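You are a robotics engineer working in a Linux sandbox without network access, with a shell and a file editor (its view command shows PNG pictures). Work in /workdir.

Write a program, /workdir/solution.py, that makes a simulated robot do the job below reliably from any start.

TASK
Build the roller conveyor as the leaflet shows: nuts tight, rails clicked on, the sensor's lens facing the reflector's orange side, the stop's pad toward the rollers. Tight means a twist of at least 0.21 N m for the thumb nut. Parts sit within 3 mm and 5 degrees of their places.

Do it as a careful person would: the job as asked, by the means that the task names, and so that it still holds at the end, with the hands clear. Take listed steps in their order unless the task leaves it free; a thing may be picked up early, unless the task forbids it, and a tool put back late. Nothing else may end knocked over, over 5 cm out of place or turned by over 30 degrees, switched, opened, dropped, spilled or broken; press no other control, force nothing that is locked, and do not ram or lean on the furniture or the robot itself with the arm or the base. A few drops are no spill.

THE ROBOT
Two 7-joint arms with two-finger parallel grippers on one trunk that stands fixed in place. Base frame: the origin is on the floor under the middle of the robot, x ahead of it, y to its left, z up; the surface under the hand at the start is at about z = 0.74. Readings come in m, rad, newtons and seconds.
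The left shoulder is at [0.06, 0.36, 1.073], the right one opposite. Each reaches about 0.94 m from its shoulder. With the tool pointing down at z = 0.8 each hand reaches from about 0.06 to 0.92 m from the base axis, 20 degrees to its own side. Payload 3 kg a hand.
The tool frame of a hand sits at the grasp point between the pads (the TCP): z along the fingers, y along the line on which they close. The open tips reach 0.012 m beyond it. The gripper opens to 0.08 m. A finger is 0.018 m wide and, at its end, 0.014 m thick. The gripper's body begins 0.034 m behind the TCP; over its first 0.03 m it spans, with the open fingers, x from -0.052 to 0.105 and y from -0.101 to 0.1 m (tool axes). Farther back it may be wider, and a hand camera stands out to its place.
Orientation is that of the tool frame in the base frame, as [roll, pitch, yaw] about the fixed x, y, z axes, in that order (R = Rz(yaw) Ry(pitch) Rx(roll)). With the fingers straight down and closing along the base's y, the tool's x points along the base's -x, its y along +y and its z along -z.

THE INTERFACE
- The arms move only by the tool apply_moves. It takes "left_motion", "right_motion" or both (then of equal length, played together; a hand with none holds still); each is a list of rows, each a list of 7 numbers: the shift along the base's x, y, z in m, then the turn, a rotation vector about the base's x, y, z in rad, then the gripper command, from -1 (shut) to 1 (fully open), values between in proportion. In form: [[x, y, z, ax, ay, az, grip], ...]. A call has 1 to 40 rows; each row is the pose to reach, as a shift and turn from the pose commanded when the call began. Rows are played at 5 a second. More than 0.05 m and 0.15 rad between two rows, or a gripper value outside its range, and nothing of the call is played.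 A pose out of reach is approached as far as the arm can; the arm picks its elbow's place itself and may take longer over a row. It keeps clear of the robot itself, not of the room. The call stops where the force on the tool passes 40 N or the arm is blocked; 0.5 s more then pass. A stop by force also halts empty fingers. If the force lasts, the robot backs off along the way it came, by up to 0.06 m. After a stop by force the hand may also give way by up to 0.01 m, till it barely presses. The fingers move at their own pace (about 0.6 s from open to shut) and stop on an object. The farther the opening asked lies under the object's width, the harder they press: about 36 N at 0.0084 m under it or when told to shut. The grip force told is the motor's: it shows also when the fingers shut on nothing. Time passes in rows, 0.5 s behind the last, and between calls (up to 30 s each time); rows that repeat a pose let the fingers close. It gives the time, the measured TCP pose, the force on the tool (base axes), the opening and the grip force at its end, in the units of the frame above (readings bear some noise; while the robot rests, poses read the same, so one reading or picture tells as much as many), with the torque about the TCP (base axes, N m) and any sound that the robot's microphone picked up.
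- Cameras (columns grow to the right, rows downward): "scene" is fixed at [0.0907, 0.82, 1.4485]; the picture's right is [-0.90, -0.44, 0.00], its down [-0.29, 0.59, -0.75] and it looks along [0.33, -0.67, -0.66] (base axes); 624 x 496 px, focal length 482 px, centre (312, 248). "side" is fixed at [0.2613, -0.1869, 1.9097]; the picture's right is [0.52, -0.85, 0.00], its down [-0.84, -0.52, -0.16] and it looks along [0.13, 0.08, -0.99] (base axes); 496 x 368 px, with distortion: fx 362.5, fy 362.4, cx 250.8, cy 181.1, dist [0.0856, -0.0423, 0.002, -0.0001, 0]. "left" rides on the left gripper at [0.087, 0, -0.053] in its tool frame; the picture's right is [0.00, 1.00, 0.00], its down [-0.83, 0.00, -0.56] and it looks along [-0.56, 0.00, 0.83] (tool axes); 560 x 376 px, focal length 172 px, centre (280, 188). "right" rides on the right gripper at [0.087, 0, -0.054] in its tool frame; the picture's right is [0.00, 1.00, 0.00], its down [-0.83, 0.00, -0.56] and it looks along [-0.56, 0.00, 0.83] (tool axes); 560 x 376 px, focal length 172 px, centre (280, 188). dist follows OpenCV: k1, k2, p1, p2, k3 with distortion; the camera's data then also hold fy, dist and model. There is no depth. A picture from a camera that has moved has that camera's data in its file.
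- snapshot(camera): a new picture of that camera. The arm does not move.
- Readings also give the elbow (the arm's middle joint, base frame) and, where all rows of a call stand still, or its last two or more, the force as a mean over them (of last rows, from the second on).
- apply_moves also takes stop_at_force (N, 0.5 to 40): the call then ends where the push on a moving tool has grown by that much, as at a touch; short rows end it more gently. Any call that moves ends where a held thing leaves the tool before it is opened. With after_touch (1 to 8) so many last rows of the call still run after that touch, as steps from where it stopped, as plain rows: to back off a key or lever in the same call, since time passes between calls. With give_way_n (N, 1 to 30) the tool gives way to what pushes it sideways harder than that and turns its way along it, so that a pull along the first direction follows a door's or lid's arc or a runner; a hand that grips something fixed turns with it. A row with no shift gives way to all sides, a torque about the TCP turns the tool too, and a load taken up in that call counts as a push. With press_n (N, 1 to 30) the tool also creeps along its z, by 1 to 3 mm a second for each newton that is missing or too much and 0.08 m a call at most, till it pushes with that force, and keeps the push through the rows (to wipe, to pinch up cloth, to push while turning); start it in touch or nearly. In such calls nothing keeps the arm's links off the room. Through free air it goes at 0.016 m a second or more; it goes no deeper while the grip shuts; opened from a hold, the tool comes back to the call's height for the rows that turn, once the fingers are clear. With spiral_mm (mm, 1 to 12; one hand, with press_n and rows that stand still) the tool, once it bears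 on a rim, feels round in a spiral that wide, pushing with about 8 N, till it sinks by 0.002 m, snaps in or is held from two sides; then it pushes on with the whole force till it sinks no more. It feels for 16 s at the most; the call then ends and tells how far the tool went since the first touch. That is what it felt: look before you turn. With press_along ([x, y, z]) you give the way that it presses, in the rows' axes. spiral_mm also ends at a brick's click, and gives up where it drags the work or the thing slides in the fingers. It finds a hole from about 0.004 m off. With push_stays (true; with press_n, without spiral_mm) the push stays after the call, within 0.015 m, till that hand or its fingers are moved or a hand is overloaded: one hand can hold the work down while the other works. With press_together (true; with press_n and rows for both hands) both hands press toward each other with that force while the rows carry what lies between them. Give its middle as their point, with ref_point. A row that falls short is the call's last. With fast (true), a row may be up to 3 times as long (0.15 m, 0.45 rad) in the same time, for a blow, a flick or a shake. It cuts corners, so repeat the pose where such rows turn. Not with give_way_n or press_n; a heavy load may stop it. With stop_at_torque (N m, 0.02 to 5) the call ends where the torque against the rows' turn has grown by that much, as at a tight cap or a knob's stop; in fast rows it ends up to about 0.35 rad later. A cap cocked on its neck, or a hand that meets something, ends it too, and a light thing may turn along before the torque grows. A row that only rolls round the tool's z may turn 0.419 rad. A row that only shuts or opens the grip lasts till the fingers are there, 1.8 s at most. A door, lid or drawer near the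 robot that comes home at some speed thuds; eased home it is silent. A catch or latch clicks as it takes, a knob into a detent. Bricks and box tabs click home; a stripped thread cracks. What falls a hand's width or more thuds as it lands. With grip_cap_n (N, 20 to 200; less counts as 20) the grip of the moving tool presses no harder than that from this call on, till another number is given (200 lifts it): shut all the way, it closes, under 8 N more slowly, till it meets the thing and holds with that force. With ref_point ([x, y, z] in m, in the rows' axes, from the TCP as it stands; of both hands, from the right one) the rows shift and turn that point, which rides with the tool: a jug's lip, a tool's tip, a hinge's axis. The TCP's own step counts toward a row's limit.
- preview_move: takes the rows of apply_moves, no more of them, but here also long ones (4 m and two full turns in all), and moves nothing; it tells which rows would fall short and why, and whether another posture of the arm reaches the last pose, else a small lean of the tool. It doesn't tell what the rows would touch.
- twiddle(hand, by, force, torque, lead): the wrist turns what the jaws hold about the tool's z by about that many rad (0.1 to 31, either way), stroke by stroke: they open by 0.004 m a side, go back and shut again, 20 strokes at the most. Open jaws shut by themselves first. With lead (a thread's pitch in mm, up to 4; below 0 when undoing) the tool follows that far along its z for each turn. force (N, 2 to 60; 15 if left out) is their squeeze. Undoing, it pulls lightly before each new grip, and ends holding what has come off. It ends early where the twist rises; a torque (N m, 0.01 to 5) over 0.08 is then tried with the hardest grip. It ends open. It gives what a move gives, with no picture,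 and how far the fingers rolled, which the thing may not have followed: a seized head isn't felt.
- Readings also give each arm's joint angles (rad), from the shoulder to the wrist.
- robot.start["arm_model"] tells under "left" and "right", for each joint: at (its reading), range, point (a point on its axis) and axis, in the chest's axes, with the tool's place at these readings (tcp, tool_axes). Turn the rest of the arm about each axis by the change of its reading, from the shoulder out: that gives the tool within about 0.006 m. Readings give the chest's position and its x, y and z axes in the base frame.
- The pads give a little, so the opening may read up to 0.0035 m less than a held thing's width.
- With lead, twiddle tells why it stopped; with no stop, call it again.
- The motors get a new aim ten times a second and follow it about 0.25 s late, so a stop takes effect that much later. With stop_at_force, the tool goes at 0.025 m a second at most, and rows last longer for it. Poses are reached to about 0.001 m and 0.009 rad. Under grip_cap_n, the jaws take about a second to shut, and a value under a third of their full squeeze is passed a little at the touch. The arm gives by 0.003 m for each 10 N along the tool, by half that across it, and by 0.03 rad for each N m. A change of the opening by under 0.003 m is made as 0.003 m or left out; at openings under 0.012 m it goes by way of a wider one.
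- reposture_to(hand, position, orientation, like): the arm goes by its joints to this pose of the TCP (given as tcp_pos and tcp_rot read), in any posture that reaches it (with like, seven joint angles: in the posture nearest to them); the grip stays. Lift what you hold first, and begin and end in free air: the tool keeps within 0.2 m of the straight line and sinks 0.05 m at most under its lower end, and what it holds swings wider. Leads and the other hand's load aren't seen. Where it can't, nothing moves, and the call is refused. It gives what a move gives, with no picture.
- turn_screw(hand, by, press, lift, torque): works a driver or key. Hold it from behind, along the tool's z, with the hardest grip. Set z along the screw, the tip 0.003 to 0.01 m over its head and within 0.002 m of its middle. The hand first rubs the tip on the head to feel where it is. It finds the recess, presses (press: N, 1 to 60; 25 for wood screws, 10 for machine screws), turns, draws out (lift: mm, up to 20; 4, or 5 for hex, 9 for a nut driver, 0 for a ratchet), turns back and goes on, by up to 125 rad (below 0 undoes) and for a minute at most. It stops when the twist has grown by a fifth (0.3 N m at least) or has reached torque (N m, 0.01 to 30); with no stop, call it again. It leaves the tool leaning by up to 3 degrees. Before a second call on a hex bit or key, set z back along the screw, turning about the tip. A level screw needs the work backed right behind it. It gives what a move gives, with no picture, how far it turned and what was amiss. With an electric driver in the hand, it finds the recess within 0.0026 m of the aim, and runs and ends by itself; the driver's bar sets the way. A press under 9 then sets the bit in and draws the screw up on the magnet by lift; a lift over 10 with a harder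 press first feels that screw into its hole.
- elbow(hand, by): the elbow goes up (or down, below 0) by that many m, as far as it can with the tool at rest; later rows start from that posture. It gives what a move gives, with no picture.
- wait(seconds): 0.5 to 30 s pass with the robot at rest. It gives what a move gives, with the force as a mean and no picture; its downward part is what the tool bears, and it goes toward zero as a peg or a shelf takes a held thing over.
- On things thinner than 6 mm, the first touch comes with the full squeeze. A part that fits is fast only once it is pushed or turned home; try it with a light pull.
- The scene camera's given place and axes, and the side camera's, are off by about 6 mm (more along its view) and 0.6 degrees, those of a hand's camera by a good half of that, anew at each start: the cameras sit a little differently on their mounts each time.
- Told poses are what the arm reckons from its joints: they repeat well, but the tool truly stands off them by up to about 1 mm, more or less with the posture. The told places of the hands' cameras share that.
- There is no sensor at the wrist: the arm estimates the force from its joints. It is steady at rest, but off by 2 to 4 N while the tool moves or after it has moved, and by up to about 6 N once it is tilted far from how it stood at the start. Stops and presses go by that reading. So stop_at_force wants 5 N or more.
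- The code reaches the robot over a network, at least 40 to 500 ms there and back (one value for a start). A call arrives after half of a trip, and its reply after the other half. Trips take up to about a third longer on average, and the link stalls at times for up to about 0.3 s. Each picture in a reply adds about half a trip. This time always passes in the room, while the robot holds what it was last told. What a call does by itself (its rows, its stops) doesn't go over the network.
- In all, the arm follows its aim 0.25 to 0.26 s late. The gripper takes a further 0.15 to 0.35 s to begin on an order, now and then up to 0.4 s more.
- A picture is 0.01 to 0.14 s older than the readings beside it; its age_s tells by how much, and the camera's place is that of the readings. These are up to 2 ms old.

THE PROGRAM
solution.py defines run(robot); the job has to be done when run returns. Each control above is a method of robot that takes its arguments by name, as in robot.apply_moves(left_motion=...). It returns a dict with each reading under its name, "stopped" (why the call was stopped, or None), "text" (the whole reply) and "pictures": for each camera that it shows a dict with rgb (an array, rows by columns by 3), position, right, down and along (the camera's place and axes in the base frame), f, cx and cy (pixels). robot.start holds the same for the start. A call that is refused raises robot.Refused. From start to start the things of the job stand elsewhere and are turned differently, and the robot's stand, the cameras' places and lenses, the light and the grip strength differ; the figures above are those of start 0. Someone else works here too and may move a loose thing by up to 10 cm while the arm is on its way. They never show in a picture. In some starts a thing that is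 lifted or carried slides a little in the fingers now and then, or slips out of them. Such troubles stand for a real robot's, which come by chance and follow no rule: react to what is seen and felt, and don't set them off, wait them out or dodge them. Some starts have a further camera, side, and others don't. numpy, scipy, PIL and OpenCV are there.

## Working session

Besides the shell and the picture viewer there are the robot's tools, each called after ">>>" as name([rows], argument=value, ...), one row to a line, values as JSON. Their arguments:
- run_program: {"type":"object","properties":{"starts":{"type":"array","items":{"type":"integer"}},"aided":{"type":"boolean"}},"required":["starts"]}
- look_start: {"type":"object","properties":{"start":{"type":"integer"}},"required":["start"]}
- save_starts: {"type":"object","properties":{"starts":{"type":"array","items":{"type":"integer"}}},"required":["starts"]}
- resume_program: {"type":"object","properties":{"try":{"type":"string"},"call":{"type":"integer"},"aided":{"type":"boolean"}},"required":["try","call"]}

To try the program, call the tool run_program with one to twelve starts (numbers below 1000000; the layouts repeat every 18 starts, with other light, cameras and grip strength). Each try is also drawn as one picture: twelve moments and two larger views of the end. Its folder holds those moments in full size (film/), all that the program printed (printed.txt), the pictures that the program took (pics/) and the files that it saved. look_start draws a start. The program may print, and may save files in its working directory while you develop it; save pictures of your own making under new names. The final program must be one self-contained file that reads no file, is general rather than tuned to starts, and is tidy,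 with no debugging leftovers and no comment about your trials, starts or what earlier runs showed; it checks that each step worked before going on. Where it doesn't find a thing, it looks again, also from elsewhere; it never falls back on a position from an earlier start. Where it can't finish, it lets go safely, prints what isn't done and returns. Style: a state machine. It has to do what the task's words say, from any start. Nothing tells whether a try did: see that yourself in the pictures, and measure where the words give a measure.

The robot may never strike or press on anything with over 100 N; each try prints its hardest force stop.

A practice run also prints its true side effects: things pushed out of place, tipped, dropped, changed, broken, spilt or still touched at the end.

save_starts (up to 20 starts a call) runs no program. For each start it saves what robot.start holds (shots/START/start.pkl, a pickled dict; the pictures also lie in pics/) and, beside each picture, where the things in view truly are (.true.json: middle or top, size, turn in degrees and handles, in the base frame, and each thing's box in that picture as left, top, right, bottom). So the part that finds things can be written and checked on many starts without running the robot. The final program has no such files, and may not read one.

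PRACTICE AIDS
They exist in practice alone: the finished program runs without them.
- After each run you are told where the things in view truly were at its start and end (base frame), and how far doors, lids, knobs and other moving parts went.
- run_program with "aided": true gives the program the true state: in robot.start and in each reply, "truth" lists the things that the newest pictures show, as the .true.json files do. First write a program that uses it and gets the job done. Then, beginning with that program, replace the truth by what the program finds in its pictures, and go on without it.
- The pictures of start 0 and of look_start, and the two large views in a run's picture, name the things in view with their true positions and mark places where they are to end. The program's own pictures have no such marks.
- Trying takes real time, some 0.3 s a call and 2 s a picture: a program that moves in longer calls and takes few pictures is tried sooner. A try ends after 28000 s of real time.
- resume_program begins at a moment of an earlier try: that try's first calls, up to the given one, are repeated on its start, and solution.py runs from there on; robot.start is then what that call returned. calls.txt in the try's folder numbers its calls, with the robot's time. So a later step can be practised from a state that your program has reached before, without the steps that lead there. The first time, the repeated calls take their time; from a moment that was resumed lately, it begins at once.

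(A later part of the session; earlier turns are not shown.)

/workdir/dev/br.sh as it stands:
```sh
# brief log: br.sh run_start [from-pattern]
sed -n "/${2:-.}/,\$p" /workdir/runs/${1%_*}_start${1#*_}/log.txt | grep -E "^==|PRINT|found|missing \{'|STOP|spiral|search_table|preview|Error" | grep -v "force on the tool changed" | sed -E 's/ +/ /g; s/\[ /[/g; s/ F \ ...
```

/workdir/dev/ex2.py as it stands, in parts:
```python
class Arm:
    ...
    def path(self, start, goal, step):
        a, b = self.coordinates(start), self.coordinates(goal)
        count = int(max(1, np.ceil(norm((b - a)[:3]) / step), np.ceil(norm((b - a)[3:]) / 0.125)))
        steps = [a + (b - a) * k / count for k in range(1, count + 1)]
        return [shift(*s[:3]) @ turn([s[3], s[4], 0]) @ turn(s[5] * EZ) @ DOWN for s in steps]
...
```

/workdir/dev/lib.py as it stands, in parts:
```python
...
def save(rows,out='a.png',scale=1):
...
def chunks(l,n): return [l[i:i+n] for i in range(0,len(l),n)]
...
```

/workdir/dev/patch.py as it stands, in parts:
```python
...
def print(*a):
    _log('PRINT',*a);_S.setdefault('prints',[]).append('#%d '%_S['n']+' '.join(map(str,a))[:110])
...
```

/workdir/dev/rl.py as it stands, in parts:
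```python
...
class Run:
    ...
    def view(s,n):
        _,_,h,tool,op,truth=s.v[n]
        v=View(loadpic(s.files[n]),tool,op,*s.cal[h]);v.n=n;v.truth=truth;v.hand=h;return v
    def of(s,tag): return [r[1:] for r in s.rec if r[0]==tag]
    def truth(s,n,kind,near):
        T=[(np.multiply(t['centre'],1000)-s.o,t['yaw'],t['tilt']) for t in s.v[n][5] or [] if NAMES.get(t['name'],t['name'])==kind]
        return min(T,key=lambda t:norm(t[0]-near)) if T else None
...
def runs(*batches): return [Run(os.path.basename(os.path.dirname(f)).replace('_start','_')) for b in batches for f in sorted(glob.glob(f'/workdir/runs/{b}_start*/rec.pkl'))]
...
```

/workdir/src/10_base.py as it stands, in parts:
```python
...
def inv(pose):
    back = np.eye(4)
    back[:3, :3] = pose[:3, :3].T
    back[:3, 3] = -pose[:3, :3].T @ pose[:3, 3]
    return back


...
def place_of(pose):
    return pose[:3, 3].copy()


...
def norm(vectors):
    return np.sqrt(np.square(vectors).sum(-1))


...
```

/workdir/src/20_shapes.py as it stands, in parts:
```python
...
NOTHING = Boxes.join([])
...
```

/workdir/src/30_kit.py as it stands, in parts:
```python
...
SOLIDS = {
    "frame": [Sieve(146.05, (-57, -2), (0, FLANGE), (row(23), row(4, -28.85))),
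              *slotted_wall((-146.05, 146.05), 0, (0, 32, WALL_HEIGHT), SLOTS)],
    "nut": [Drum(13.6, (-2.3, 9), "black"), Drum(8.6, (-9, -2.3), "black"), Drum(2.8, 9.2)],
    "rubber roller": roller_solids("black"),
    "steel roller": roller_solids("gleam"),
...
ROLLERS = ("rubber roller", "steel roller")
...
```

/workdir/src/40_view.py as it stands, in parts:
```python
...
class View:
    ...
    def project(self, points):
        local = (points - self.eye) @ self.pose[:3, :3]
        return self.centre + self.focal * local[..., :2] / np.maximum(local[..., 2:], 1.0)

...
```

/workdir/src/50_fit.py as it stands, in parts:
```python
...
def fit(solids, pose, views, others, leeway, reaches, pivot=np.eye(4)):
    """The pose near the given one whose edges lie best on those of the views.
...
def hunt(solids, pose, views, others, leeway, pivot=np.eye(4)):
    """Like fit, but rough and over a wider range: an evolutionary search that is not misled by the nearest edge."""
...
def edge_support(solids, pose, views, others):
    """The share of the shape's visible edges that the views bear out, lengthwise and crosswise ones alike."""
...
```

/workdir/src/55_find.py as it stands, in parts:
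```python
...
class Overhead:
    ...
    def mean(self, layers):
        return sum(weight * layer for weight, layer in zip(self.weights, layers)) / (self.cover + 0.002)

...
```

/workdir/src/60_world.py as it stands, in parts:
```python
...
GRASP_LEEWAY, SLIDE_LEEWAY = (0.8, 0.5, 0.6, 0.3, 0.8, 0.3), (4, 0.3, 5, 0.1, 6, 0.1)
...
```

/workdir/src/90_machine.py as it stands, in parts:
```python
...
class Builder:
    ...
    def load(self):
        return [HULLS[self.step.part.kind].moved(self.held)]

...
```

```bash
cd /workdir/dev; sed -n '/== #220/,/== #29/p' ../runs/029_start55/log.txt | cut -c1-200 | head -50; cat > e.py <<'E'
from rl import *
r=Run('029_55');last=None
for n in r.v:
    if n>270 and (t:=r.truth(n,'nut',np.array([-89,0,12]))) and t[0][0]<0 and (last is None or norm(t[0]-last)>2): print(n,t);last=t[0]
E
python3 e.py; cat /tmp/g3.py | head -30
```

```text
== #220 t438 near nut | nut fit right [79.9 50.5 24.8] y-45.2 t16.9 32 -> [-94.9   3.5  25.4] y150.0 t60.0 39 cost 12.0 2s
   sight nut [224, 226] m0.55 [78.5 50.  14.7] y110.8 t40.1 d [-0.4  0.9 -0.4  6.1  3.6  1. ] terr[-0.5  0.  -0.6] yaw-126.0 tilt46
   feel #228 left -0.2 err [ 0.2 -0.  -0.2 -0.1 -0.1  0.1] F [0.4, 0.5, -0.9] w31.5
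   grip w26.9 g 30.2
PRINT carry: GYM drop
 > recover #231
   feel #232 left 0.3 err [ 0.   0.2 -0.3 -0.1 -0.2  0.1] F [-1.4, -0.9, -0.2] w0.0
 > search #232
   sight sensor [234, 236, 238] m0.41 [-135.1  -68.1  -13.5] y-45.6 t0.2 d [ 0.  -0.1 -1.  -0.   0.  -1.3] terr[-0.2  0.2 -0.8] yaw-135.0 tilt0
   sight steel roller [234, 236, 238] m0.48 [-141.6 -160.    -1.8] y64.8 t1.0 d [ 0.9  0.8 -0.   0.2 -0.1  0.9] terr[ 0.4 -0.   0.9] yaw-25.0 tilt71
   sight nut [234, 236, 238] m0.04 [-50.2  14.7  85.1] y-54.7 t29.5 d [ 4.3  2.8  0.7 -3.8  1.3  0.1] terr[-25.2  -1.3  70.8] yaw36.0 tilt90
   found nut m0.33 [-24.3  16.4  13.1] y-52.1 t89.3 terr[ 0.7  0.4 -1.2] yaw36.0 tilt90
   missing {} 17s
.. choose #238 [-0.4 -0.7 -0.1  2.8 -0.   1.1 -0.4] [ 0.4  0.7  0.3  1.7 -0.2  0.9  0.7]
PRINT choose: no way found for the near nut
 > recover #238
.. choose #238 [-0.4 -0.7 -0.1  2.8 -0.   1.1 -0.4] [ 0.4  0.7  0.3  1.7 -0.2  0.9  0.7]
== #240 t477 near nut | nut ASIDE right [-20.8  12.4  20.8] y171.6 t18.1 40 -> [-15.4 299.6   7.2] y-126.5 t42.6 39 cost 12.3 13s
   sight nut [243, 245] m0.46 [-24.6  16.4  14.3] y-56.4 t91.5 d [-0.4 -0.1  1.2  1.7  1.4 -4.3] terr[ 0.4  0.4 -0. ] yaw36.0 tilt90
   feel #247 left -0.5 err [ 0.  -0.3 -0.5  0.1  0.2 -0.2] F [0.7, 0.1, 1.3] w39.5
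   grip w27.5 g 29.9
   align #250 held d [0. 0. 0. 0. 0. 0.] drift [ 0.  0.  0. -0. -0.  0.] prior terr[-3.7  1.   0.2] yaw140.0 tilt51 post terr[-3.7  1.   0.2] 
   #252 STOP stopped in row 8 (right hand): the force on the tool changed by as much as was asked; the  heard None F [0.2, 0.8, 2.1] [-15.3 299.8   7.8] y-126.7 t42.8
   feel #252 left 4.8 err [-0.   0.   4.8  0.3 -0.1 -0.1] F [0.2, 0.8, 2.1] w27.5
   sight nut [255] m0.08 [-18.  305.1  -0.6] y45.4 t55.2 d [-1.5  0.1 -0.2 -0.6  2.2  0.7] terr[4.  0.1 3.1] yaw149.0 tilt0
.. choose #255 [-0.4 -0.7 -0.1  2.8 -0.   1.1 -0.4] [ 0.5  1.2  0.4  1.2 -1.5  0.2 -2.1]
 > search #255
   sight steel roller [259, 261, 263] m0.38 [-119.9  503.6   -3.3] y-179.2 t10.0 d [-0.1  0.4  0.1 -0.   0.1  1. ] terr[ 0.1 -0.4 -0.6] yaw90.0 tilt26
   sight nut [259, 261, 263] m0.70 [-21.7 305.1  -4.6] y-0.0 t0.3 d [ -5.2   0.1  -4.2 -20.9 -49.9 -41.6] terr[ 0.3  0.1 -0.9] yaw149.0 tilt0
   missing {} 6s
.. choose #263 [-0.2  0.4  0.2  2.1 -0.1  0.7  0.1] [-2.6  1.1  2.2  2.7 -0.8  1.4  0.2]
 > unwind #263
   REPOSTURE
.. choose #267 [-0.4 -0.7 -0.   2.8 -0.   1.1 -0.4] [-0.4 -0.7 -0.1  2.8 -0.1  1.1 -0.4]
== #267 t574 near nut | nut fit left [-21.7 305.1   3.4] y-0.0 t0.3 41 -> [-88.9  -0.   26.4] y15.0 t0.0 39 cost 0.8 1s
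   sight nut [270, 272] m0.62 [-21.8 305.1  -4.2] y-0.0 t0.6 d [-0.   0.   0.4 -0.   0.3  0. ] terr[ 0.2  0.1 -0.5] yaw149.0 tilt0
   feel #274 left 0.3 err [-0.3  0.3  0.3 -0.  -0.1 -0.1] F [0.8, 0.0, -0.5] w40.5
   grip w27.4 g 29.5
   align #277 held d [ 0.3  0.7 -0.5 -0.   0.1 -0. ] drift [-0.6 -0.3  0.1  0.  -0.  -0.1] prior terr[ 0.  -1.3 -0.3] yaw164.0 tilt0 post terr[ 0.1 -0.4  0. ] 
   feel #279 left 3.4 err [ 0.3  0.   3.4 -0.3 -0.   0. ] F [-1.0, 2.0, 7.4] w27.4
   sight nut [282] m0.42 [-88.7  -0.1  17.4] y0.0 t0.2 d [ 0.2 -0.1 -1.  -0.2  0.1  0. ] terr[ 0.3 -0.1 -0.9] yaw164.0 tilt0
.. choose #282 [ 0.4  0.6  0.3  2.  -0.3  0.6  1.2] [-0.4 -0.7 -0.1  2.8 -0.1  1.1 -0.4]
== #283 t598 near nut | sensor ASIDE left [-134.9  -67.9   56.6] y-44.3 t0.2 37 -> [ -2.8 320.   56.3] y0.0 t0.0 35 cost 0.1 0s
   sight sensor [285, 287] m0.41 [-135.1  -68.4  -13.4] y-45.4 t0.3 d [-0.1 -0.4 -0.9 -0.1  0.  -1.1] terr[-0.2 -0.1 -0.7] yaw-135.0 tilt0
   feel #289 left -0.2 err [ 0.2 -0.3 -0.2  0.   0.   0.3] F [-0.6, 0.0, -0.1] w36.6
   grip w23.7 g 29.9
   align #292 held d [-0.1  0.4 -0.6 -0.1  0.1  0. ] drift [ 0.  0. -0.  0.  0.  0.] prior terr[ 0.7 -0.8 -1.1] yaw-89.0 tilt0 post terr[ 0.9 -0.4 -0.5] 
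   feel #294 left 3.6 err [ 0.8 -0.4  3.6  0.  -0.1  0.1] F [-2.0, -0.7, 6.0] w23.7
   sight sensor [297] m0.28 [ -1.6 320.2 -12.4] y0.8 t0.0 d [1.2 0.2 0.3 0.  0.  0.8] terr[ 0.9 -0.8  0.3] yaw-89.0 tilt0
.. choose #297 [-0.2  0.4  0.3  2.3 -0.2  0.5  0.3] [-0.4 -0.7 -0.1  2.8 -0.1  1.1 -0.4]
277 (array([-89. ,   1. ,  49.3]), 164.0, 0)
282 (array([-89. ,   0. ,  18.3]), 164.0, 0)
631 (array([-69. ,   6. ,  17.3]), 114.0, 90)
GYM={None:(tuple(STOCK),('rail','nut',*POSTS)),0:(tuple(STOCK),('rail','reflector')),2:(tuple(STOCK),('frame','rail',*POSTS)),4:(tuple(STOCK),('frame','rail',*POSTS))}

# ---- gym: drops parts on purpose to exercise the recovery
_G={'dropped':collections.Counter(),'now':False,'rng':np.random.default_rng()}
_PL=[(500,-30),(600,-30),(600,20),(700,70),(650,-30),(650,70),(550,120),(500,120),(600,170),(600,120),(550,170),(700,-30),(600,70),(500,20),(650,-30),(650,120),(550,120),(500,70)]
@_wrap(Builder,'take_stock')
def _(o,self):
    r=o(self);s=int(np.argmin(norm(np.array(_PL)-self.arms[0].bench[:2,3])))
    kinds,_G['drop']=GYM.get(s,GYM[None])
    self.world.jobs=[j for j in self.world.jobs if j.kind in kinds];_log('GYM',s,kinds)
    return r
@_wrap(Builder,'screw')
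def _(o,self): self.job.fast=True;return self.choose
@_wrap(Builder,'carry')
def _(o,self):
    j=self.step.job
    if j and j.kind in _G['drop'] and _G['dropped'][j]<1:
        _G['dropped'][j]+=1;self.use(self.step.arm);_G['now']=True
    return o(self)
@_wrap(Arm,'follow')
def _(o,self,poses):
    if not _G['now']: return o(self,poses)
    _G['now']=False;k=int(_G['rng'].integers(len(poses)//3,len(poses)-2))
    self.play(poses[:k+3],[0]*k+[min(80,self.width+22)]*3);self.opening=0;self.grip(0)
    raise StepFailed('GYM drop')
@_wrap(Builder,'choose')
def _(o,self):
    w=self.world
    for j in list(w.jobs):
        if j.failures>=(MOST_FAILURES-1 if not w.missing(j.kind) else 5):
```

```bash
cd /workdir/dev; sed -n '/== #4[89][0-9] .*near rail/,/== #6[6-9]/p' ../runs/029_start57/log.txt | grep -v "^\.\. choose" | cut -c1-170 | head -90
```

```text
(no output)
```

```bash
cd /workdir/dev; sh br.sh 029_57 '== #38' | head -75
```

```text
(no output)
```

```bash
cd /workdir/dev; sh br.sh 029_57 '== #3[6-9][0-9] ' | head -75
```

```text
(no output)
```

```bash
cd /workdir/dev; sh br.sh 029_57 | awk '/^#[0-9]+ /{n=substr($1,2)+0} n>=395 && n<680' | head -75
```

```text
#400 steel roller fit right [-207 -413 2.3] y-82 t1.4 34 -> [-0. 50 54] y-0.0 t20 32 cost 0.9 2s
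 #412 STOP stopped in row 3 (right hand): it sank and bears again, or is held from two sides; the com heard None [1.7 47 61] y-2.6 t20
 spiral [1.8 -4.3 -9.4 0.3 4.6 -1.4] 8s stopped in row 3 (right hand): it sank and bears again, or is held from two sides
 spiral [0.3 -7.7 0.2 0.1 0. 3.1] 17s None
PRINT set_down: the steel roller does not go into its place
#439 steel roller fit right [-135 -489 4.2] y-0.8 t0.6 34 -> [-0. 17 56] y0.0 t0.0 24 cost 1.3 3s
#460 steel roller fit right [-24 -288 10] y43 t0.9 34 -> [-0. -52 56] y0.0 t0.0 24 cost 1.6 3s
#477 steel roller fit right [144 -155 11] y158 t12 34 -> [-16 -124 59] y178 t17 32 cost 3.5 1s
#492 rail fit right [-38 -384 4.4] y-180 t9.9 26 -> [45 -1.4 62] y90 t10 24 cost 1.7 1s
PRINT carry: GYM drop
 found rail m0.65 [7.6 -210 14] y152 t95 terr[-0.4 -0.2 -0.2] yaw-24 tilt97
#509 rail fit right [-13 -425 4.4] y0.9 t10 26 -> [45 -1.4 62] y90 t10 24 cost 1.7 0s
== #523 t972 far rail Fastening left [45 0. 76] y-90 t0.0 0.5
#528 rail ASIDE right [89 -245 24] y156 t6.0 33 -> [-139 -73 143] y-180 t45 31 cost 5.8 3s
 #548 STOP None heard thud [-130 -30 143] y-47 t20
PRINT carry: GYM drop
 found rail m0.57 [-170 -40 4.8] y137 t94 terr[1.1 -0.1 -1.5] yaw-37 tilt106
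PRINT choose: no way found for the near rail
PRINT choose: no way found for the near rail
 missing {'rail': 1} 6s
 > search_table #566
 missing {'rail': 1} 11s
 found rail m0.44 [-171 -39 5.4] y137 t93 terr[0.5 0.1 -0.9] yaw-37 tilt106
PRINT choose: no way found for the near rail
 found rail m0.60 [-171 -39 4.9] y136 t93 terr[0.8 0.2 -1.4] yaw-37 tilt106
PRINT choose: no way found for the near rail
 missing {'rail': 1} 6s
 > search_table #607
 missing {'rail': 1} 5s
 found rail m0.47 [-171 -40 4.7] y136 t93 terr[1. -0.3 -1.6] yaw-37 tilt106
#637 rail ASIDE right [-147 -57 19] y142 t6.2 33 -> [-199 -78 148] y-180 t45 31 cost 5.7 18s
 #659 STOP stopped in row 3 (left hand): it sank and bears again, or is held from two sides; the comm heard None [-42 60 61] y-90 t4.0
 spiral [2.7 0.2 -3.9 4.8 1.3 -0.6] 14s stopped in row 3 (left hand): it sank and bears again, or is held from two sides
== #669 t1275 near rail Fastening left [-45 0. 76] y-90 t0.0 0.0
#675 reflector fit left [-220 -69 56] y-71 t0.3 27 -> [59 172 69 ] y-90 t0.0 25 cost 0.8 0s
PRINT carry: GYM drop
 found reflector m0.29 [-125 13 -12] y11 t0.0 terr[-0.3 0.2 0.5] yaw-77 tilt0
```

```bash
cd /workdir/dev; sed -n '/== #400/,/== #439/p' ../runs/029_start57/log.txt | cut -c1-220 | head -30; python3 - <<'E'
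import sys; sys.path.insert(0,'.')
from rl import *
r=Run('029_57');ns=[n for n in r.v if 398<n<425];print(ns)
save(chunks([r.view(n).rgb[:, 90:470] for n in ns[:4]],4))
E
```

```text
== #400 t712 steel roller in slot 6 | steel roller fit right [-207.2 -413.6    2.3] y-82.9 t1.4 34 -> [-0.  50.8 54.2] y-0.0 t20.0 32 cost 0.9 2s
   sight steel roller [402, 404] m0.37 [-207.5 -413.8   -2.8] y98.0 t1.0 d [-0.3 -0.3 -0.1 -0.4 -0.1  0.9] terr[ 0.5 -0.8 -0.1] yaw-172.0 tilt116
   feel #406 left -0.1 err [ 0.5 -0.3 -0.1  0.2  0.   0.2] F [-0.4, 0.0, 0.2] w33.6
   grip w18.9 g 42.0
   align #409 held d [ 0.4  0.5  1.8 -0.   1.7 -0.2] drift [ 0.1  0.3 -0.1 -0.   0.  -0.1] prior terr[ 0.4 -1.3  2.9] yaw-80.0 tilt96 post terr[-0.1 -0.6  1.4] 
   #411 STOP stopped in row 5 (right hand): the force on the tool changed by as much as was asked; the  heard None F [-0.8, 0.4, 2.7] [-0.1 51.5 70.8] y-0.5 t20.0
   feel #411 left 15.3 err [-0.5  1.4 15.3 -0.  -0.3  0.2] F [-0.8, 0.4, 2.7] w18.6
   #412 STOP stopped in row 3 (right hand): it sank and bears again, or is held from two sides; the com heard None F [-1.0, 0.0, 1.9] [ 1.7 47.2 61.4] y-2.6 t20.3
   spiral [ 1.8 -4.3 -9.4  0.3  4.6 -1.4] 8s stopped in row 3 (right hand): it sank and bears again, or is held from two sides; the commanded pose is now the measured one
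   align #414 held d [-0.4  0.5 -0.1 -0.  -2.4  0.2] drift [ 0.1  0.5  0.3 -0.1  0.  -0.1] prior terr[ 0.6 -0.7  0.3] yaw-60.0 tilt97 post terr[ 0.9 -0.9  0.3] 
   feel #416 left 5.1 err [ 1.2  1.2  5.1  0.2 -0.2 -0. ] F [-0.2, 0.7, 7.8] w18.9
   spiral [ 0.3 -7.7  0.2  0.1  0.   3.1] 17s None
PRINT set_down: the steel roller does not go into its place
 > recover #417
 > put_back #417
   align #421 held d [ 0.1 -1.1  0.3  0.   1.1  0. ] drift [0. 0. 0. 0. 0. 0.] prior terr[-0.5 -0.7 -0.3] yaw89.0 tilt117 post terr[-0.4  0.4 -0.5] 
   feel #423 left 3.7 err [ 0.8  0.2  3.7 -0.3 -0.2 -0.2] F [-0.8, -1.3, 8.4] w18.9
   sight steel roller [426] m0.41 [-135.4 -489.4   -2.8] y-0.8 t0.6 d [-0.4  0.6 -0.1  0.  -0.6 -0.8] terr[-1.4  0.6 -0.1] yaw90.0 tilt116
.. choose #426 [-0.5 -0.7  0.   2.8  0.   1.1 -0.5] [-0.8  0.5  0.6  2.3 -0.7  0.5 -2.8]
 > search #426
   sight steel roller [430, 432, 434] m0.37 [-1.3 52.1 35.1] y0.6 t0.3 d [-1.3 -0.4  0.1 -0.   0.3  0.6] terr[-0.3  0.1 -0.2] yaw-89.0 tilt0
   missing {} 9s
.. choose #434 [-0.   0.8  0.4  1.5 -0.3  1.   0.4] [-1.2 -0.9  0.7  2.7  0.5  1.2 -0.9]
 > unwind #434
   REPOSTURE
.. choose #438 [-0.5 -0.7  0.1  2.8  0.   1.1 -0.5] [-0.1 -0.7 -0.3  2.8 -0.2  1.1 -0.2]
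== #439 t831 steel roller in slot 5 | steel roller fit right [-135.5 -489.4    4.2] y-0.8 t0.6 34 -> [-0.  17.5 56.5] y0.0 t0.0 24 cost 1.3 3s
[399, 402, 404, 409, 414, 421]
```

View /workdir/v/a.png

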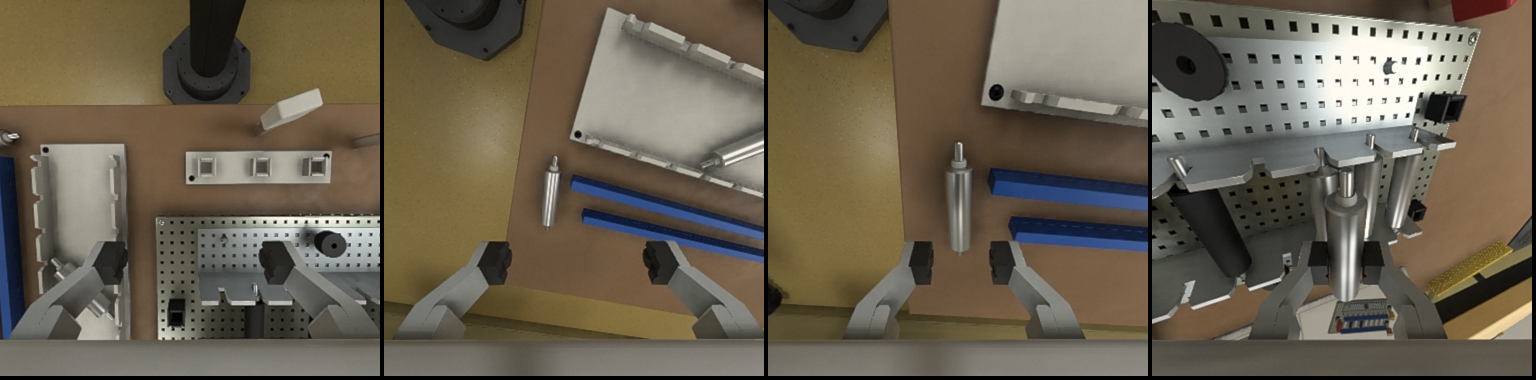

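```bash
cd /workdir/dev; grep -B24 '== #400' ../runs/029_start57/log.txt | cut -c1-200
```

```text
.. choose #343 [-0.2  0.9  0.7  1.5 -0.8  1.1 -2.3] [-0.  -0.8 -0.4  2.8 -0.3  1.1 -0.2]
 > search #343
   sight steel roller [346, 348, 350] m0.18 [ 8.5 52.9 36.6] y1.9 t1.0 d [ 8.5  0.4  1.6 -0.   1.   1.9] terr[ 5.5  0.9 -7.7] yaw-89.0 tilt13
   found steel roller m0.24 [-156.   -31.1    3.1] y91.0 t0.0 terr[-159.   -83.1  -41.2] yaw-89.0 tilt13
   missing {} 9s
   sight sensor [352, 354, 356] m0.42 [-205.3   54.8  -11.8] y-161.3 t0.1 d [-0.1 -0.3  0.6  0.1 -0.3 -0.3] terr[-0.5 -0.1  0.9] yaw109.0 tilt0
   sight stop [352, 354, 356] m0.45 [-131.7  155.6  -12.4] y-142.6 t0.2 d [ 0.  -0.3  0.1  0.  -0.   0. ] terr[-0.  -0.3  0.3] yaw38.0 tilt0
   sight reflector [352, 354, 356] m0.35 [-220.8  -69.5  -12.1] y-161.3 t0.3 d [-0.4 -0.2  0.4 -0.   0.1 -0.3] terr[-0.6 -0.5  0.6] yaw-71.0 tilt0
   sight steel roller [352, 354, 356] m0.09 [-158.   -30.6    2.5] y87.5 t0.7 d [-2.   0.5 -0.7  0.8  0.  -3.6] terr[-161.   -82.6  -41.8] yaw-89.0 tilt13
   found steel roller m0.24 [ 1.6 47.8 21.6] y-4.9 t19.5 terr[ -1.4  -4.2 -22.7] yaw-89.0 tilt13
   missing {} 11s
.. choose #356 [ 0.1  0.4  0.4  2.1 -0.2  0.7  0.6] [-0.  -0.8 -0.4  2.8 -0.3  1.1 -0.2]
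== #359 t628 steel roller in slot 6 | steel roller fit left [ 2.6 46.  33.9] y-7.6 t9.7 25 -> [-3.  52.5 61.6] y0.0 t14.0 24 cost 5.8 6s
   sight steel roller [361, 363] m0.13 [ 1.  53.  21.7] y0.0 t19.3 d [-0.6  5.2  0.2  1.6 -0.1  4.7] terr[ -2.    1.  -22.6] yaw-89.0 tilt13
PRINT approach: the steel roller is not where it was
 > recover #363
   feel #364 left -0.1 err [-0.4  0.4  0.2  0.1  0.1 -0.1] F [0.6, -2.0, -2.3] w24.6
 > search #364
   sight steel roller [366, 368, 370] m0.10 [-9.8 46.1 25.4] y-9.1 t18.6 d [-11.5  -1.7   3.9  -1.4  -0.8  -3.9] terr[-12.8  -5.9 -18.9] yaw-89.0 tilt13
   missing {'steel roller': 1} 10s
 > search_table #370
   missing {'steel roller': 1} 16s
   missing {'steel roller': 1} 23s
.. choose #399 [-0.5 -0.7  0.   2.8  0.   1.1 -0.5] [0.3 0.7 0.1 1.6 0.1 1.4 0.4]
== #400 t712 steel roller in slot 6 | steel roller fit right [-207.2 -413.6    2.3] y-82.9 t1.4 34 -> [-0.  50.8 54.2] y-0.0 t20.0 32 cost 0.9 2s
```

```bash
cd /workdir/dev; grep -B8 'choose #343' ../runs/029_start57/log.txt | cut -c1-200;  python3 - <<'E'
import sys; sys.path.insert(0,'.')
from rl import *
r=Run('029_57');ns=[n for n in r.v if 335<n<364];print(ns)
def crop(v):
    c=v.project(np.array([[0,52,40.]]))[0].astype(int);c=np.clip(c,(90,90),(470,286));return v.rgb[c[1]-90:c[1]+90,c[0]-90:c[0]+90]
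save(chunks([crop(r.view(n)) for n in ns if not 351<n<357],4),scale=2)
E
```

```text
.. choose #328 [-0.1  0.7  0.3  1.6 -0.3  1.   0.3] [-0.  -0.8 -0.4  2.8 -0.3  1.1 -0.2]
== #329 t572 steel roller in slot 6 | steel roller fit left [-194.1  290.8    2.2] y-90.4 t0.2 34 -> [ 0.  51.6 54.4] y180.0 t10.0 24 cost 0.6 3s
   sight steel roller [331, 333] m0.30 [-194.2  290.2   -2.9] y-90.7 t0.6 d [-0.1 -0.7 -0.1  0.4 -0.  -0.2] terr[-0.2 -0.8 -0.2] yaw0.0 tilt4
   feel #335 left -0.3 err [-0.5  0.1 -0.3  0.1 -0.   0.1] F [0.8, -2.7, -3.6] w34.2
   grip w18.6 g 42.0
   align #338 held d [-0.8  0.5  0.5 -0.  -0.1 -0.1] drift [-0.2  0.2  0.2 -0.  -0.1 -0. ] prior terr[-2.9  1.  -0.6] yaw-90.0 tilt14 post terr[-3.5  0.3 -1.4] 
   feel #340 left 0.4 err [-0.1 -0.4  0.4  0.1  0.1 -0. ] F [0.9, 0.0, -1.7] w18.6
   sight steel roller [343] m0.13 [-6.6 52.4 35.1] y-1.3 t0.8 d [-6.6 -0.1  0.1  0.   0.8 -1.3] terr[-9.6  0.4 -9.2] yaw-89.0 tilt13
.. choose #343 [-0.2  0.9  0.7  1.5 -0.8  1.1 -2.3] [-0.  -0.8 -0.4  2.8 -0.3  1.1 -0.2]
[338, 343, 346, 348, 350, 352, 354, 356, 361, 363]
```

View /workdir/v/a.png

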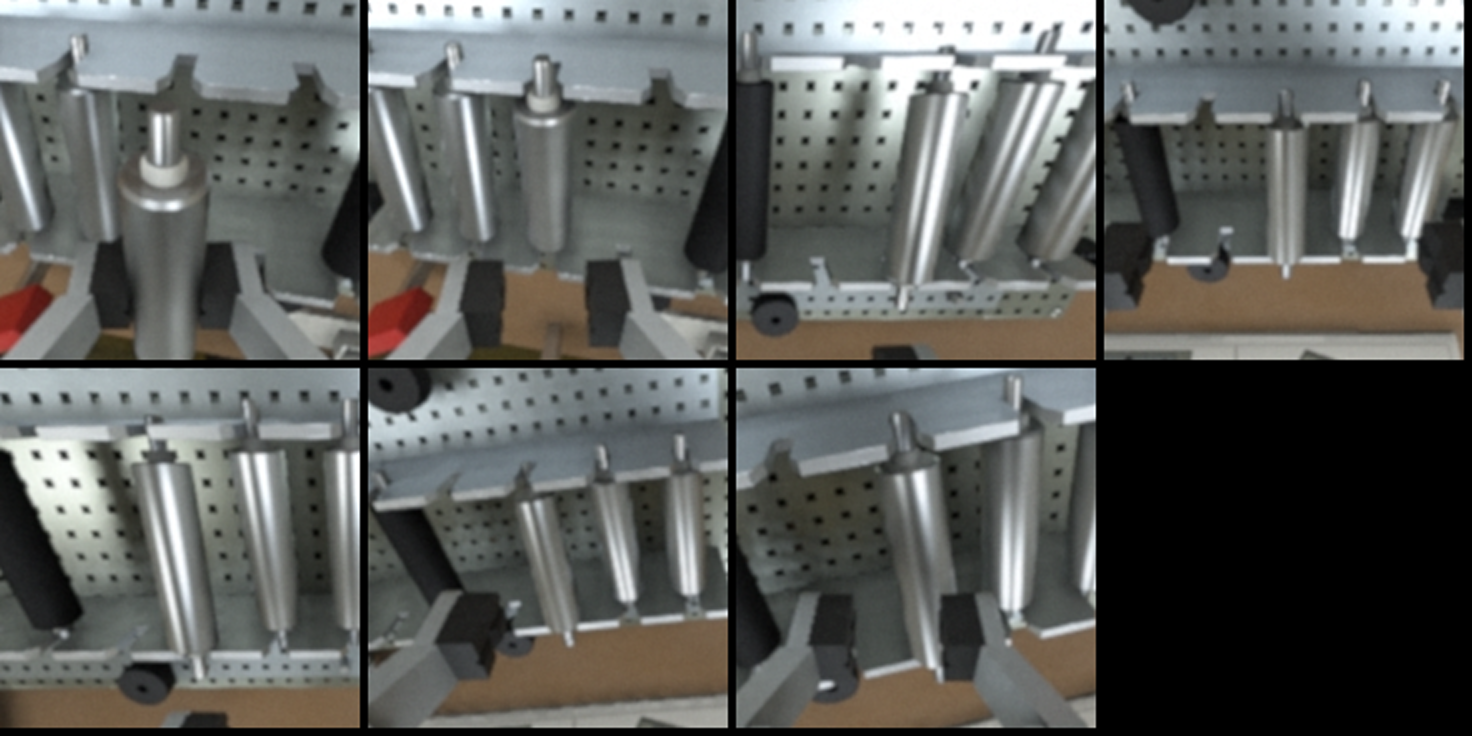

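```bash
cd /workdir/dev; cat > t46.py <<'E'
# in-hand roller measurement against truth
from rl import *
rows=[]
for r in runs(*sys.argv[1:]):
    for k,n,h,h2,goal,target,job,parts in r.of('align'):
        if k not in ROLLERS or not job or n not in r.files: continue
        v=r.view(n);plate=target@h2@inv(goal);t=r.truth(n,k,place_of(v.tool@h))
        if not t: continue
        S,pose,pivot=SOLIDS[k],v.tool@h,inv(h)
        st,sl=(fit(S,g,[v],NOTHING,GRASP_LEEWAY,(1.5,1,.7),pivot) for g in (pose,hunt(S,pose,[v],NOTHING,SLIDE_LEEWAY,pivot)))
        matt=[s for s in S if s.colour!='metal']
        e=[(place_of(plate@p)-t[0])[[0,2]] for p in (pose,st,sl)]
        rows.append((r.name,n,k[:3],*e,edge_support(matt,sl,[v],NOTHING)/edge_support(matt,st,[v],NOTHING),edge_support(S,sl,[v],NOTHING)/edge_support(S,st,[v],NOTHING),edge_support(S,st,[v],NOTHING)))
pickle.dump(rows,open('/tmp/t46_%s.pkl'%sys.argv[1],'wb'))
E
python3 t46.py 020 022 027 & python3 t46.py 028 029; wait; cat > e.py <<'E'
from rl import *
R=pickle.load(open('/tmp/t46_020.pkl','rb'))+pickle.load(open('/tmp/t46_028.pkl','rb'))
for k in ('ste','rub'):
    A=np.array([[r[3][0],r[4][0],r[5][0],r[3][1],r[4][1],r[5][1],r[6],r[7]] for r in R if r[2]==k]);print(k,len(A),'sd',A.std(0),'mean',A.mean(0),'pct',np.percentile(A[:,6:],[50,90,97,100],axis=0).T)
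for r in R:
    if abs(r[3][0])>1.5 or abs(r[4][0])>1.5 or r[7]>1.5: print(*[np.round(x,2) if not isinstance(x,str) else x for x in r])
E
python3 e.py
```

```text
ste 166 sd [1.51 1.46 2.17 1.15 1.25 2.14 0.18 0.11] mean [ 0.29  0.24  0.58  0.6   0.09 -0.53  1.02  1.01] pct [[1.01 1.11 1.31 2.66]
 [1.   1.06 1.17 1.95]]
rub 56 sd [1.45 1.56 1.77 1.53 1.43 1.37 0.1  0.12] mean [ 0.12  0.09  0.54 -0.38 -0.89 -1.45  1.04  1.03] pct [[1.01 1.07 1.33 1.57]
 [1.   1.04 1.25 1.76]]
020_18 225 rub [ 1.87 -1.73] [ 2.24 -1.71] [ 2.32 -1.83] 1.0 1.0 0.57
020_18 240 rub [3.16 0.36] [ 3.3  -0.66] [ 3.25 -1.08] 1.01 1.01 0.51
020_18 255 ste [-3.3  -0.16] [-3.44 -1.16] [-3.74 -0.87] 0.94 0.98 0.51
020_18 293 ste [2.1  0.75] [ 2.2  -0.45] [ 3.21 -1.21] 0.93 0.94 0.55
020_18 309 ste [-3.88  0.35] [-4.43 -0.24] [-5.86 -1.42] 1.01 1.0 0.55
020_18 362 ste [0.52 0.21] [ 2.84 -0.03] [ 4.94 -0.47] 1.1 1.09 0.48
020_18 377 ste [4.43 1.64] [3.9 1.5] [ 4.66 -0.17] 1.06 1.2 0.27
020_20 241 rub [-1.3  -0.16] [-1.84 -0.83] [-1.79 -0.78] 1.0 1.0 0.56
020_20 301 ste [-4.56 -0.58] [-5.06 -1.5 ] [-5.71 -2.21] 1.01 0.98 0.6
020_20 317 ste [-2.25  0.56] [-2.73  0.11] [-0.18 -2.54] 1.05 1.01 0.46
020_20 332 ste [-2.42  1.14] [-2.44 -0.15] [-3.13 -0.89] 1.05 1.0 0.52
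020_20 385 ste [-0.33 -0.31] [-1.57 -1.32] [-2.34 -2.02] 1.05 1.01 0.6
020_22 227 rub [-1.67 -2.63] [-1.45 -2.59] [-1.36 -1.49] 1.01 1.04 0.52
020_22 244 rub [-3.55  0.63] [-3.38  0.29] [ 0.69 -1.28] 1.48 1.39 0.35
020_22 259 ste [ 1.46 -0.63] [ 2.69 -1.91] [ 2.76 -1.97] 1.0 1.0 0.59
020_22 275 ste [2.55 0.47] [1.64 0.62] [1.54 0.73] 1.0 1.0 0.54
020_22 290 ste [-0.84 -0.6 ] [-1.71 -1.7 ] [-2.97 -2.62] 1.04 1.01 0.56
020_22 312 ste [2.18 0.7 ] [1.67 0.11] [-0.28  2.66] 1.01 1.06 0.52
020_23 236 rub [ 2.33 -0.33] [ 2.52 -0.71] [ 2.91 -1.74] 1.04 0.95 0.54
020_23 314 ste [ 2.43 -0.43] [1.79 0.3 ] [0.16 2.62] 0.96 1.08 0.53
020_23 346 ste [-0.85  3.27] [-0.37  2.46] [-0.72 10.97] 2.66 1.95 0.24
020_23 348 ste [-2.01  9.96] [-2.    9.98] [-2.   10.23] 1.31 1.31 0.39
022_19 285 rub [-2.76  0.21] [-2.46 -0.46] [-2.8  -0.85] 0.99 1.0 0.56
022_19 317 ste [ 4.56 -0.01] [4.1  0.01] [4.45 0.01] 0.95 1.01 0.53
022_19 333 ste [1.54 1.17] [ 1.   -0.19] [ 2.75 -1.77] 1.05 1.02 0.52
022_19 363 ste [-1.91  0.85] [-0.49  0.73] [-1.88 -1.13] 0.97 1.02 0.59
022_24 283 ste [3.86 0.34] [ 3.73 -0.51] [ 5.25 -2.16] 1.01 1.0 0.54
022_24 298 ste [ 2.84 -0.74] [ 3.28 -1.68] [ 4.08 -2.4 ] 1.08 1.03 0.46
022_24 350 ste [2.3  0.15] [ 1.41 -0.71] [ 2.78 -1.87] 0.98 0.98 0.51
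022_25 217 rub [-1.81  0.27] [-1.83 -0.44] [ 3.66 -2.46] 1.57 1.76 0.34
022_25 238 rub [-2.14 -9.59] [-2.27 -9.65] [-2.1 -9.8] 0.98 1.01 0.28
022_25 269 ste [ 3.72 -0.26] [ 4.06 -0.87] [ 5.32 -2.33] 1.08 1.04 0.51
022_25 301 ste [ 3.3  -0.51] [ 1.95 -0.4 ] [ 1.63 -0.13] 0.99 1.0 0.52
022_25 316 ste [-1.6  0.6] [0.08 0.67] [0.28 0.88] 1.01 1.0 0.59
022_26 197 rub [1.37 0.04] [ 1.76 -1.01] [ 2.87 -1.99] 1.04 0.99 0.57
022_27 217 rub [-4.26  1.07] [-3.57  0.93] [-0.26 -0.63] 1.26 1.18 0.49
022_27 249 ste [1.07 0.67] [ 2.56 -0.56] [3.94 1.55] 0.8 0.96 0.61
022_27 264 ste [1.93 0.72] [ 1.55 -0.14] [ 6.07 -3.6 ] 1.15 1.08 0.45
022_27 437 ste [-3.58  0.26] [-3.66  0.15] [-3.66 -1.88] 1.06 1.12 0.26
022_28 244 ste [ 0.78 -1.27] [ 1.53 -2.24] [ 1.19 -2.01] 1.0 0.95 0.55
022_28 259 ste [1.39 0.04] [ 1.59 -0.43] [ 1.93 -0.72] 1.01 1.01 0.51
022_28 320 ste [2.09 1.22] [0.77 1.95] [-1.56  1.13] 1.02 0.98 0.57
027_30 308 ste [0.39 0.47] [ 1.67 -0.74] [ 3.28 -2.27] 1.1 1.01 0.55
027_31 264 ste [-1.37  1.35] [-1.85 -0.74] [-1.36  0.03] 1.09 1.02 0.65
027_31 279 ste [-2.03 -0.08] [-1.83 -1.42] [-0.87 -0.09] 1.04 1.02 0.57
027_39 302 ste [ 2.21 -0.51] [ 1.6  -1.53] [ 3.61 -3.36] 1.03 0.99 0.5
027_39 317 ste [-1.73  0.37] [-0.34  0.21] [-0.1   0.61] 1.03 1.0 0.58
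027_39 357 ste [-1.65  1.25] [-0.79  1.06] [-3.17 -1.33] 0.99 0.98 0.6
027_39 385 ste [-1.79 -0.52] [-0.63 -0.61] [-0.58 -0.91] 1.03 1.01 0.54
027_39 413 ste [1.31 0.51] [ 1.84 -0.77] [ 3.63 -3.27] 0.98 0.93 0.54
027_39 503 ste [1.51 0.41] [ 0.36 -0.01] [0.21 0.07] 0.99 0.98 0.59
027_46 242 rub [ 2.19 -0.85] [ 1.76 -1.63] [ 1.86 -1.78] 1.0 0.99 0.55
027_46 257 rub [-1.65  1.16] [-1.74  0.56] [-1.96  0.31] 1.0 0.99 0.53
027_47 215 rub [ 1.29 -0.06] [ 1.58 -0.51] [ 2.31 -1.72] 0.98 0.98 0.63
027_47 279 ste [2.4  0.17] [ 2.2 -0.3] [0.79 1.13] 0.81 0.96 0.55
027_47 294 ste [1.5  0.07] [ 0.77 -0.37] [ 0.32 -0.09] 1.0 0.99 0.54
027_47 330 ste [-1.54  0.12] [-1.35 -0.06] [-1.55  6.75] 1.38 1.17 0.29
028_32 247 ste [1.55 1.39] [1.47 0.57] [ 2.89 -1.31] 1.01 1.01 0.52
028_33 217 rub [-1.8  -0.76] [-1.98 -0.86] [-2.01 -0.85] 0.99 1.0 0.59
028_33 279 ste [2.22 0.91] [1.38 0.03] [ 3.91 -2.29] 1.13 1.04 0.51
028_34 237 rub [ 0.92 -1.96] [ 1.52 -2.2 ] [ 1.73 -2.35] 1.01 1.01 0.56
028_34 283 ste [2.59 0.06] [ 2.18 -0.87] [ 2.31 -2.27] 0.8 0.84 0.53
028_34 298 ste [2.04 0.69] [ 1.12 -0.06] [0.15 1.28] 0.84 0.96 0.52
028_34 314 ste [-1.06 -1.15] [-1.64 -1.7 ] [-2.39 -2.34] 0.99 1.02 0.59
028_35 257 rub [-1.22  0.4 ] [-2.13 -0.16] [-2.82 -0.59] 1.02 1.02 0.51
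028_35 327 ste [1.53 0.03] [ 1.88 -0.25] [ 1.69 -0.23] 1.0 1.0 0.56
028_36 315 ste [ 1.71 -0.05] [ 1.07 -0.05] [ 2.45 -1.55] 1.06 1.04 0.54
028_36 331 ste [2.34 0.67] [ 3.08 -0.7 ] [ 4.   -1.66] 1.07 1.01 0.58
028_42 213 rub [ 1.95 -0.49] [ 1.53 -1.37] [ 1.52 -1.37] 1.0 1.0 0.62
028_42 320 ste [-1.52  0.38] [-1.93 -0.18] [-2.02 -0.23] 1.0 1.01 0.63
029_54 230 ste [1.83 0.68] [ 1.8  -0.57] [ 4.16 -2.59] 0.96 0.95 0.47
029_55 324 rub [ 2.08 -1.29] [ 2.04 -1.76] [ 1.97 -1.69] 1.0 1.0 0.61
029_55 354 ste [1.57 0.09] [ 0.71 -0.07] [ 3.09 -2.47] 0.99 0.99 0.53
029_55 400 ste [-0.02  1.36] [-1.72  0.55] [-0.71  1.7 ] 1.03 1.0 0.59
029_55 419 ste [1.98 0.83] [0.79 0.08] [0.38 0.29] 1.0 1.0 0.56
029_56 230 rub [ 1.53 -1.1 ] [ 1.54 -1.45] [ 2.04 -2.17] 1.02 1.01 0.55
029_56 329 ste [-1.97  0.17] [-1.62 -0.62] [-2.1 -1.1] 1.0 1.0 0.57
029_57 296 ste [0.96 0.06] [1.54 0.51] [1.51 0.62] 0.95 1.0 0.49
029_57 317 ste [ 2.16 -0.35] [ 2.37 -0.45] [ 2.37 -2.06] 1.06 0.96 0.49
029_57 338 ste [-3.19 -0.47] [-3.98 -1.09] [-3.43 -0.62] 0.98 1.01 0.56
029_57 448 ste [-2.64 -0.4 ] [ 0.12 -0.14] [ 1.36 -1.15] 1.04 1.04 0.53
029_58 264 rub [1.72 1.06] [1.92 0.49] [ 2.81 -0.41] 1.02 1.0 0.54
029_58 347 ste [1.61 1.03] [0.03 0.11] [ 1.73 -2.1 ] 1.03 1.02 0.54
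029_61 294 rub [-0.04 -0.36] [ 1.66 -1.37] [ 2.16 -1.8 ] 1.03 1.01 0.64
029_61 310 rub [ 1.27 -0.41] [ 1.72 -0.96] [ 2.33 -1.36] 1.05 1.02 0.63
029_61 342 ste [1.6  1.25] [0.48 0.76] [ 2.55 -1.73] 1.1 1.06 0.5
```

```bash
cd /workdir/dev; sed -i 's/place_of(plate@p)/place_of(inv(plate)@p)/' t46.py; python3 t46.py 020 022 027 & python3 t46.py 028 029; wait; sed -i 's/>1.5 or abs(r\[4\]\[0\])>1.5/>2.2 or abs(r[4][0])>2/' e.py; python3 e.py
```

```text
ste 166 sd [1.1  0.95 1.64 1.06 1.1  2.1  0.18 0.11] mean [ 0.28  0.22  0.57  0.03 -0.47 -1.1   1.02  1.01] pct [[1.01 1.11 1.31 2.66]
 [1.   1.06 1.17 1.95]]
rub 56 sd [1.32 1.38 1.59 1.49 1.38 1.31 0.1  0.12] mean [ 0.05  0.02  0.48 -0.69 -1.2  -1.76  1.04  1.03] pct [[1.01 1.07 1.33 1.57]
 [1.   1.04 1.25 1.76]]
020_18 225 rub [ 1.67 -2.14] [ 2.05 -2.12] [ 2.13 -2.25] 1.0 1.0 0.57
020_18 309 ste [-2.58 -0.71] [-3.12 -1.29] [-4.56 -2.47] 1.01 1.0 0.55
020_20 301 ste [-1.94 -0.11] [-2.44 -1.03] [-3.09 -1.74] 1.01 0.98 0.6
020_22 244 rub [-3.01  0.39] [-2.84  0.05] [ 1.23 -1.51] 1.48 1.39 0.35
020_22 290 ste [-1.67 -1.02] [-2.55 -2.11] [-3.81 -3.03] 1.04 1.01 0.56
020_23 236 rub [ 1.88 -0.62] [ 2.08 -1.  ] [ 2.47 -2.03] 1.04 0.95 0.54
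020_23 346 ste [0.58 2.34] [1.06 1.53] [ 0.72 10.03] 2.66 1.95 0.24
022_24 283 ste [ 2.26 -0.85] [ 2.13 -1.7 ] [ 3.66 -3.35] 1.01 1.0 0.54
022_24 298 ste [ 1.82 -0.95] [ 2.27 -1.9 ] [ 3.07 -2.61] 1.08 1.03 0.46
022_25 217 rub [-2.4  -0.06] [-2.41 -0.77] [ 3.08 -2.76] 1.57 1.76 0.34
022_25 238 rub [-2.65 -9.93] [-2.78 -9.99] [ -2.61 -10.14] 0.98 1.01 0.28
022_27 217 rub [-3.52  0.6 ] [-2.83  0.46] [ 0.49 -1.09] 1.26 1.18 0.49
022_28 227 rub [-1.78 -0.42] [-2.18 -0.64] [-2.14 -1.62] 1.02 1.07 0.52
027_46 257 rub [-2.21 -0.63] [-2.3  -1.23] [-2.52 -1.48] 1.0 0.99 0.53
029_55 400 ste [ 2.28 -0.79] [ 0.57 -1.59] [ 1.59 -0.45] 1.03 1.0 0.59
029_57 317 ste [ 2.05 -0.87] [ 2.26 -0.96] [ 2.26 -2.58] 1.06 0.96 0.49
029_57 338 ste [-2.69 -0.77] [-3.47 -1.39] [-2.92 -0.93] 0.98 1.01 0.56
029_57 448 ste [-3.35 -0.31] [-0.59 -0.04] [ 0.65 -1.06] 1.04 1.04 0.53
```

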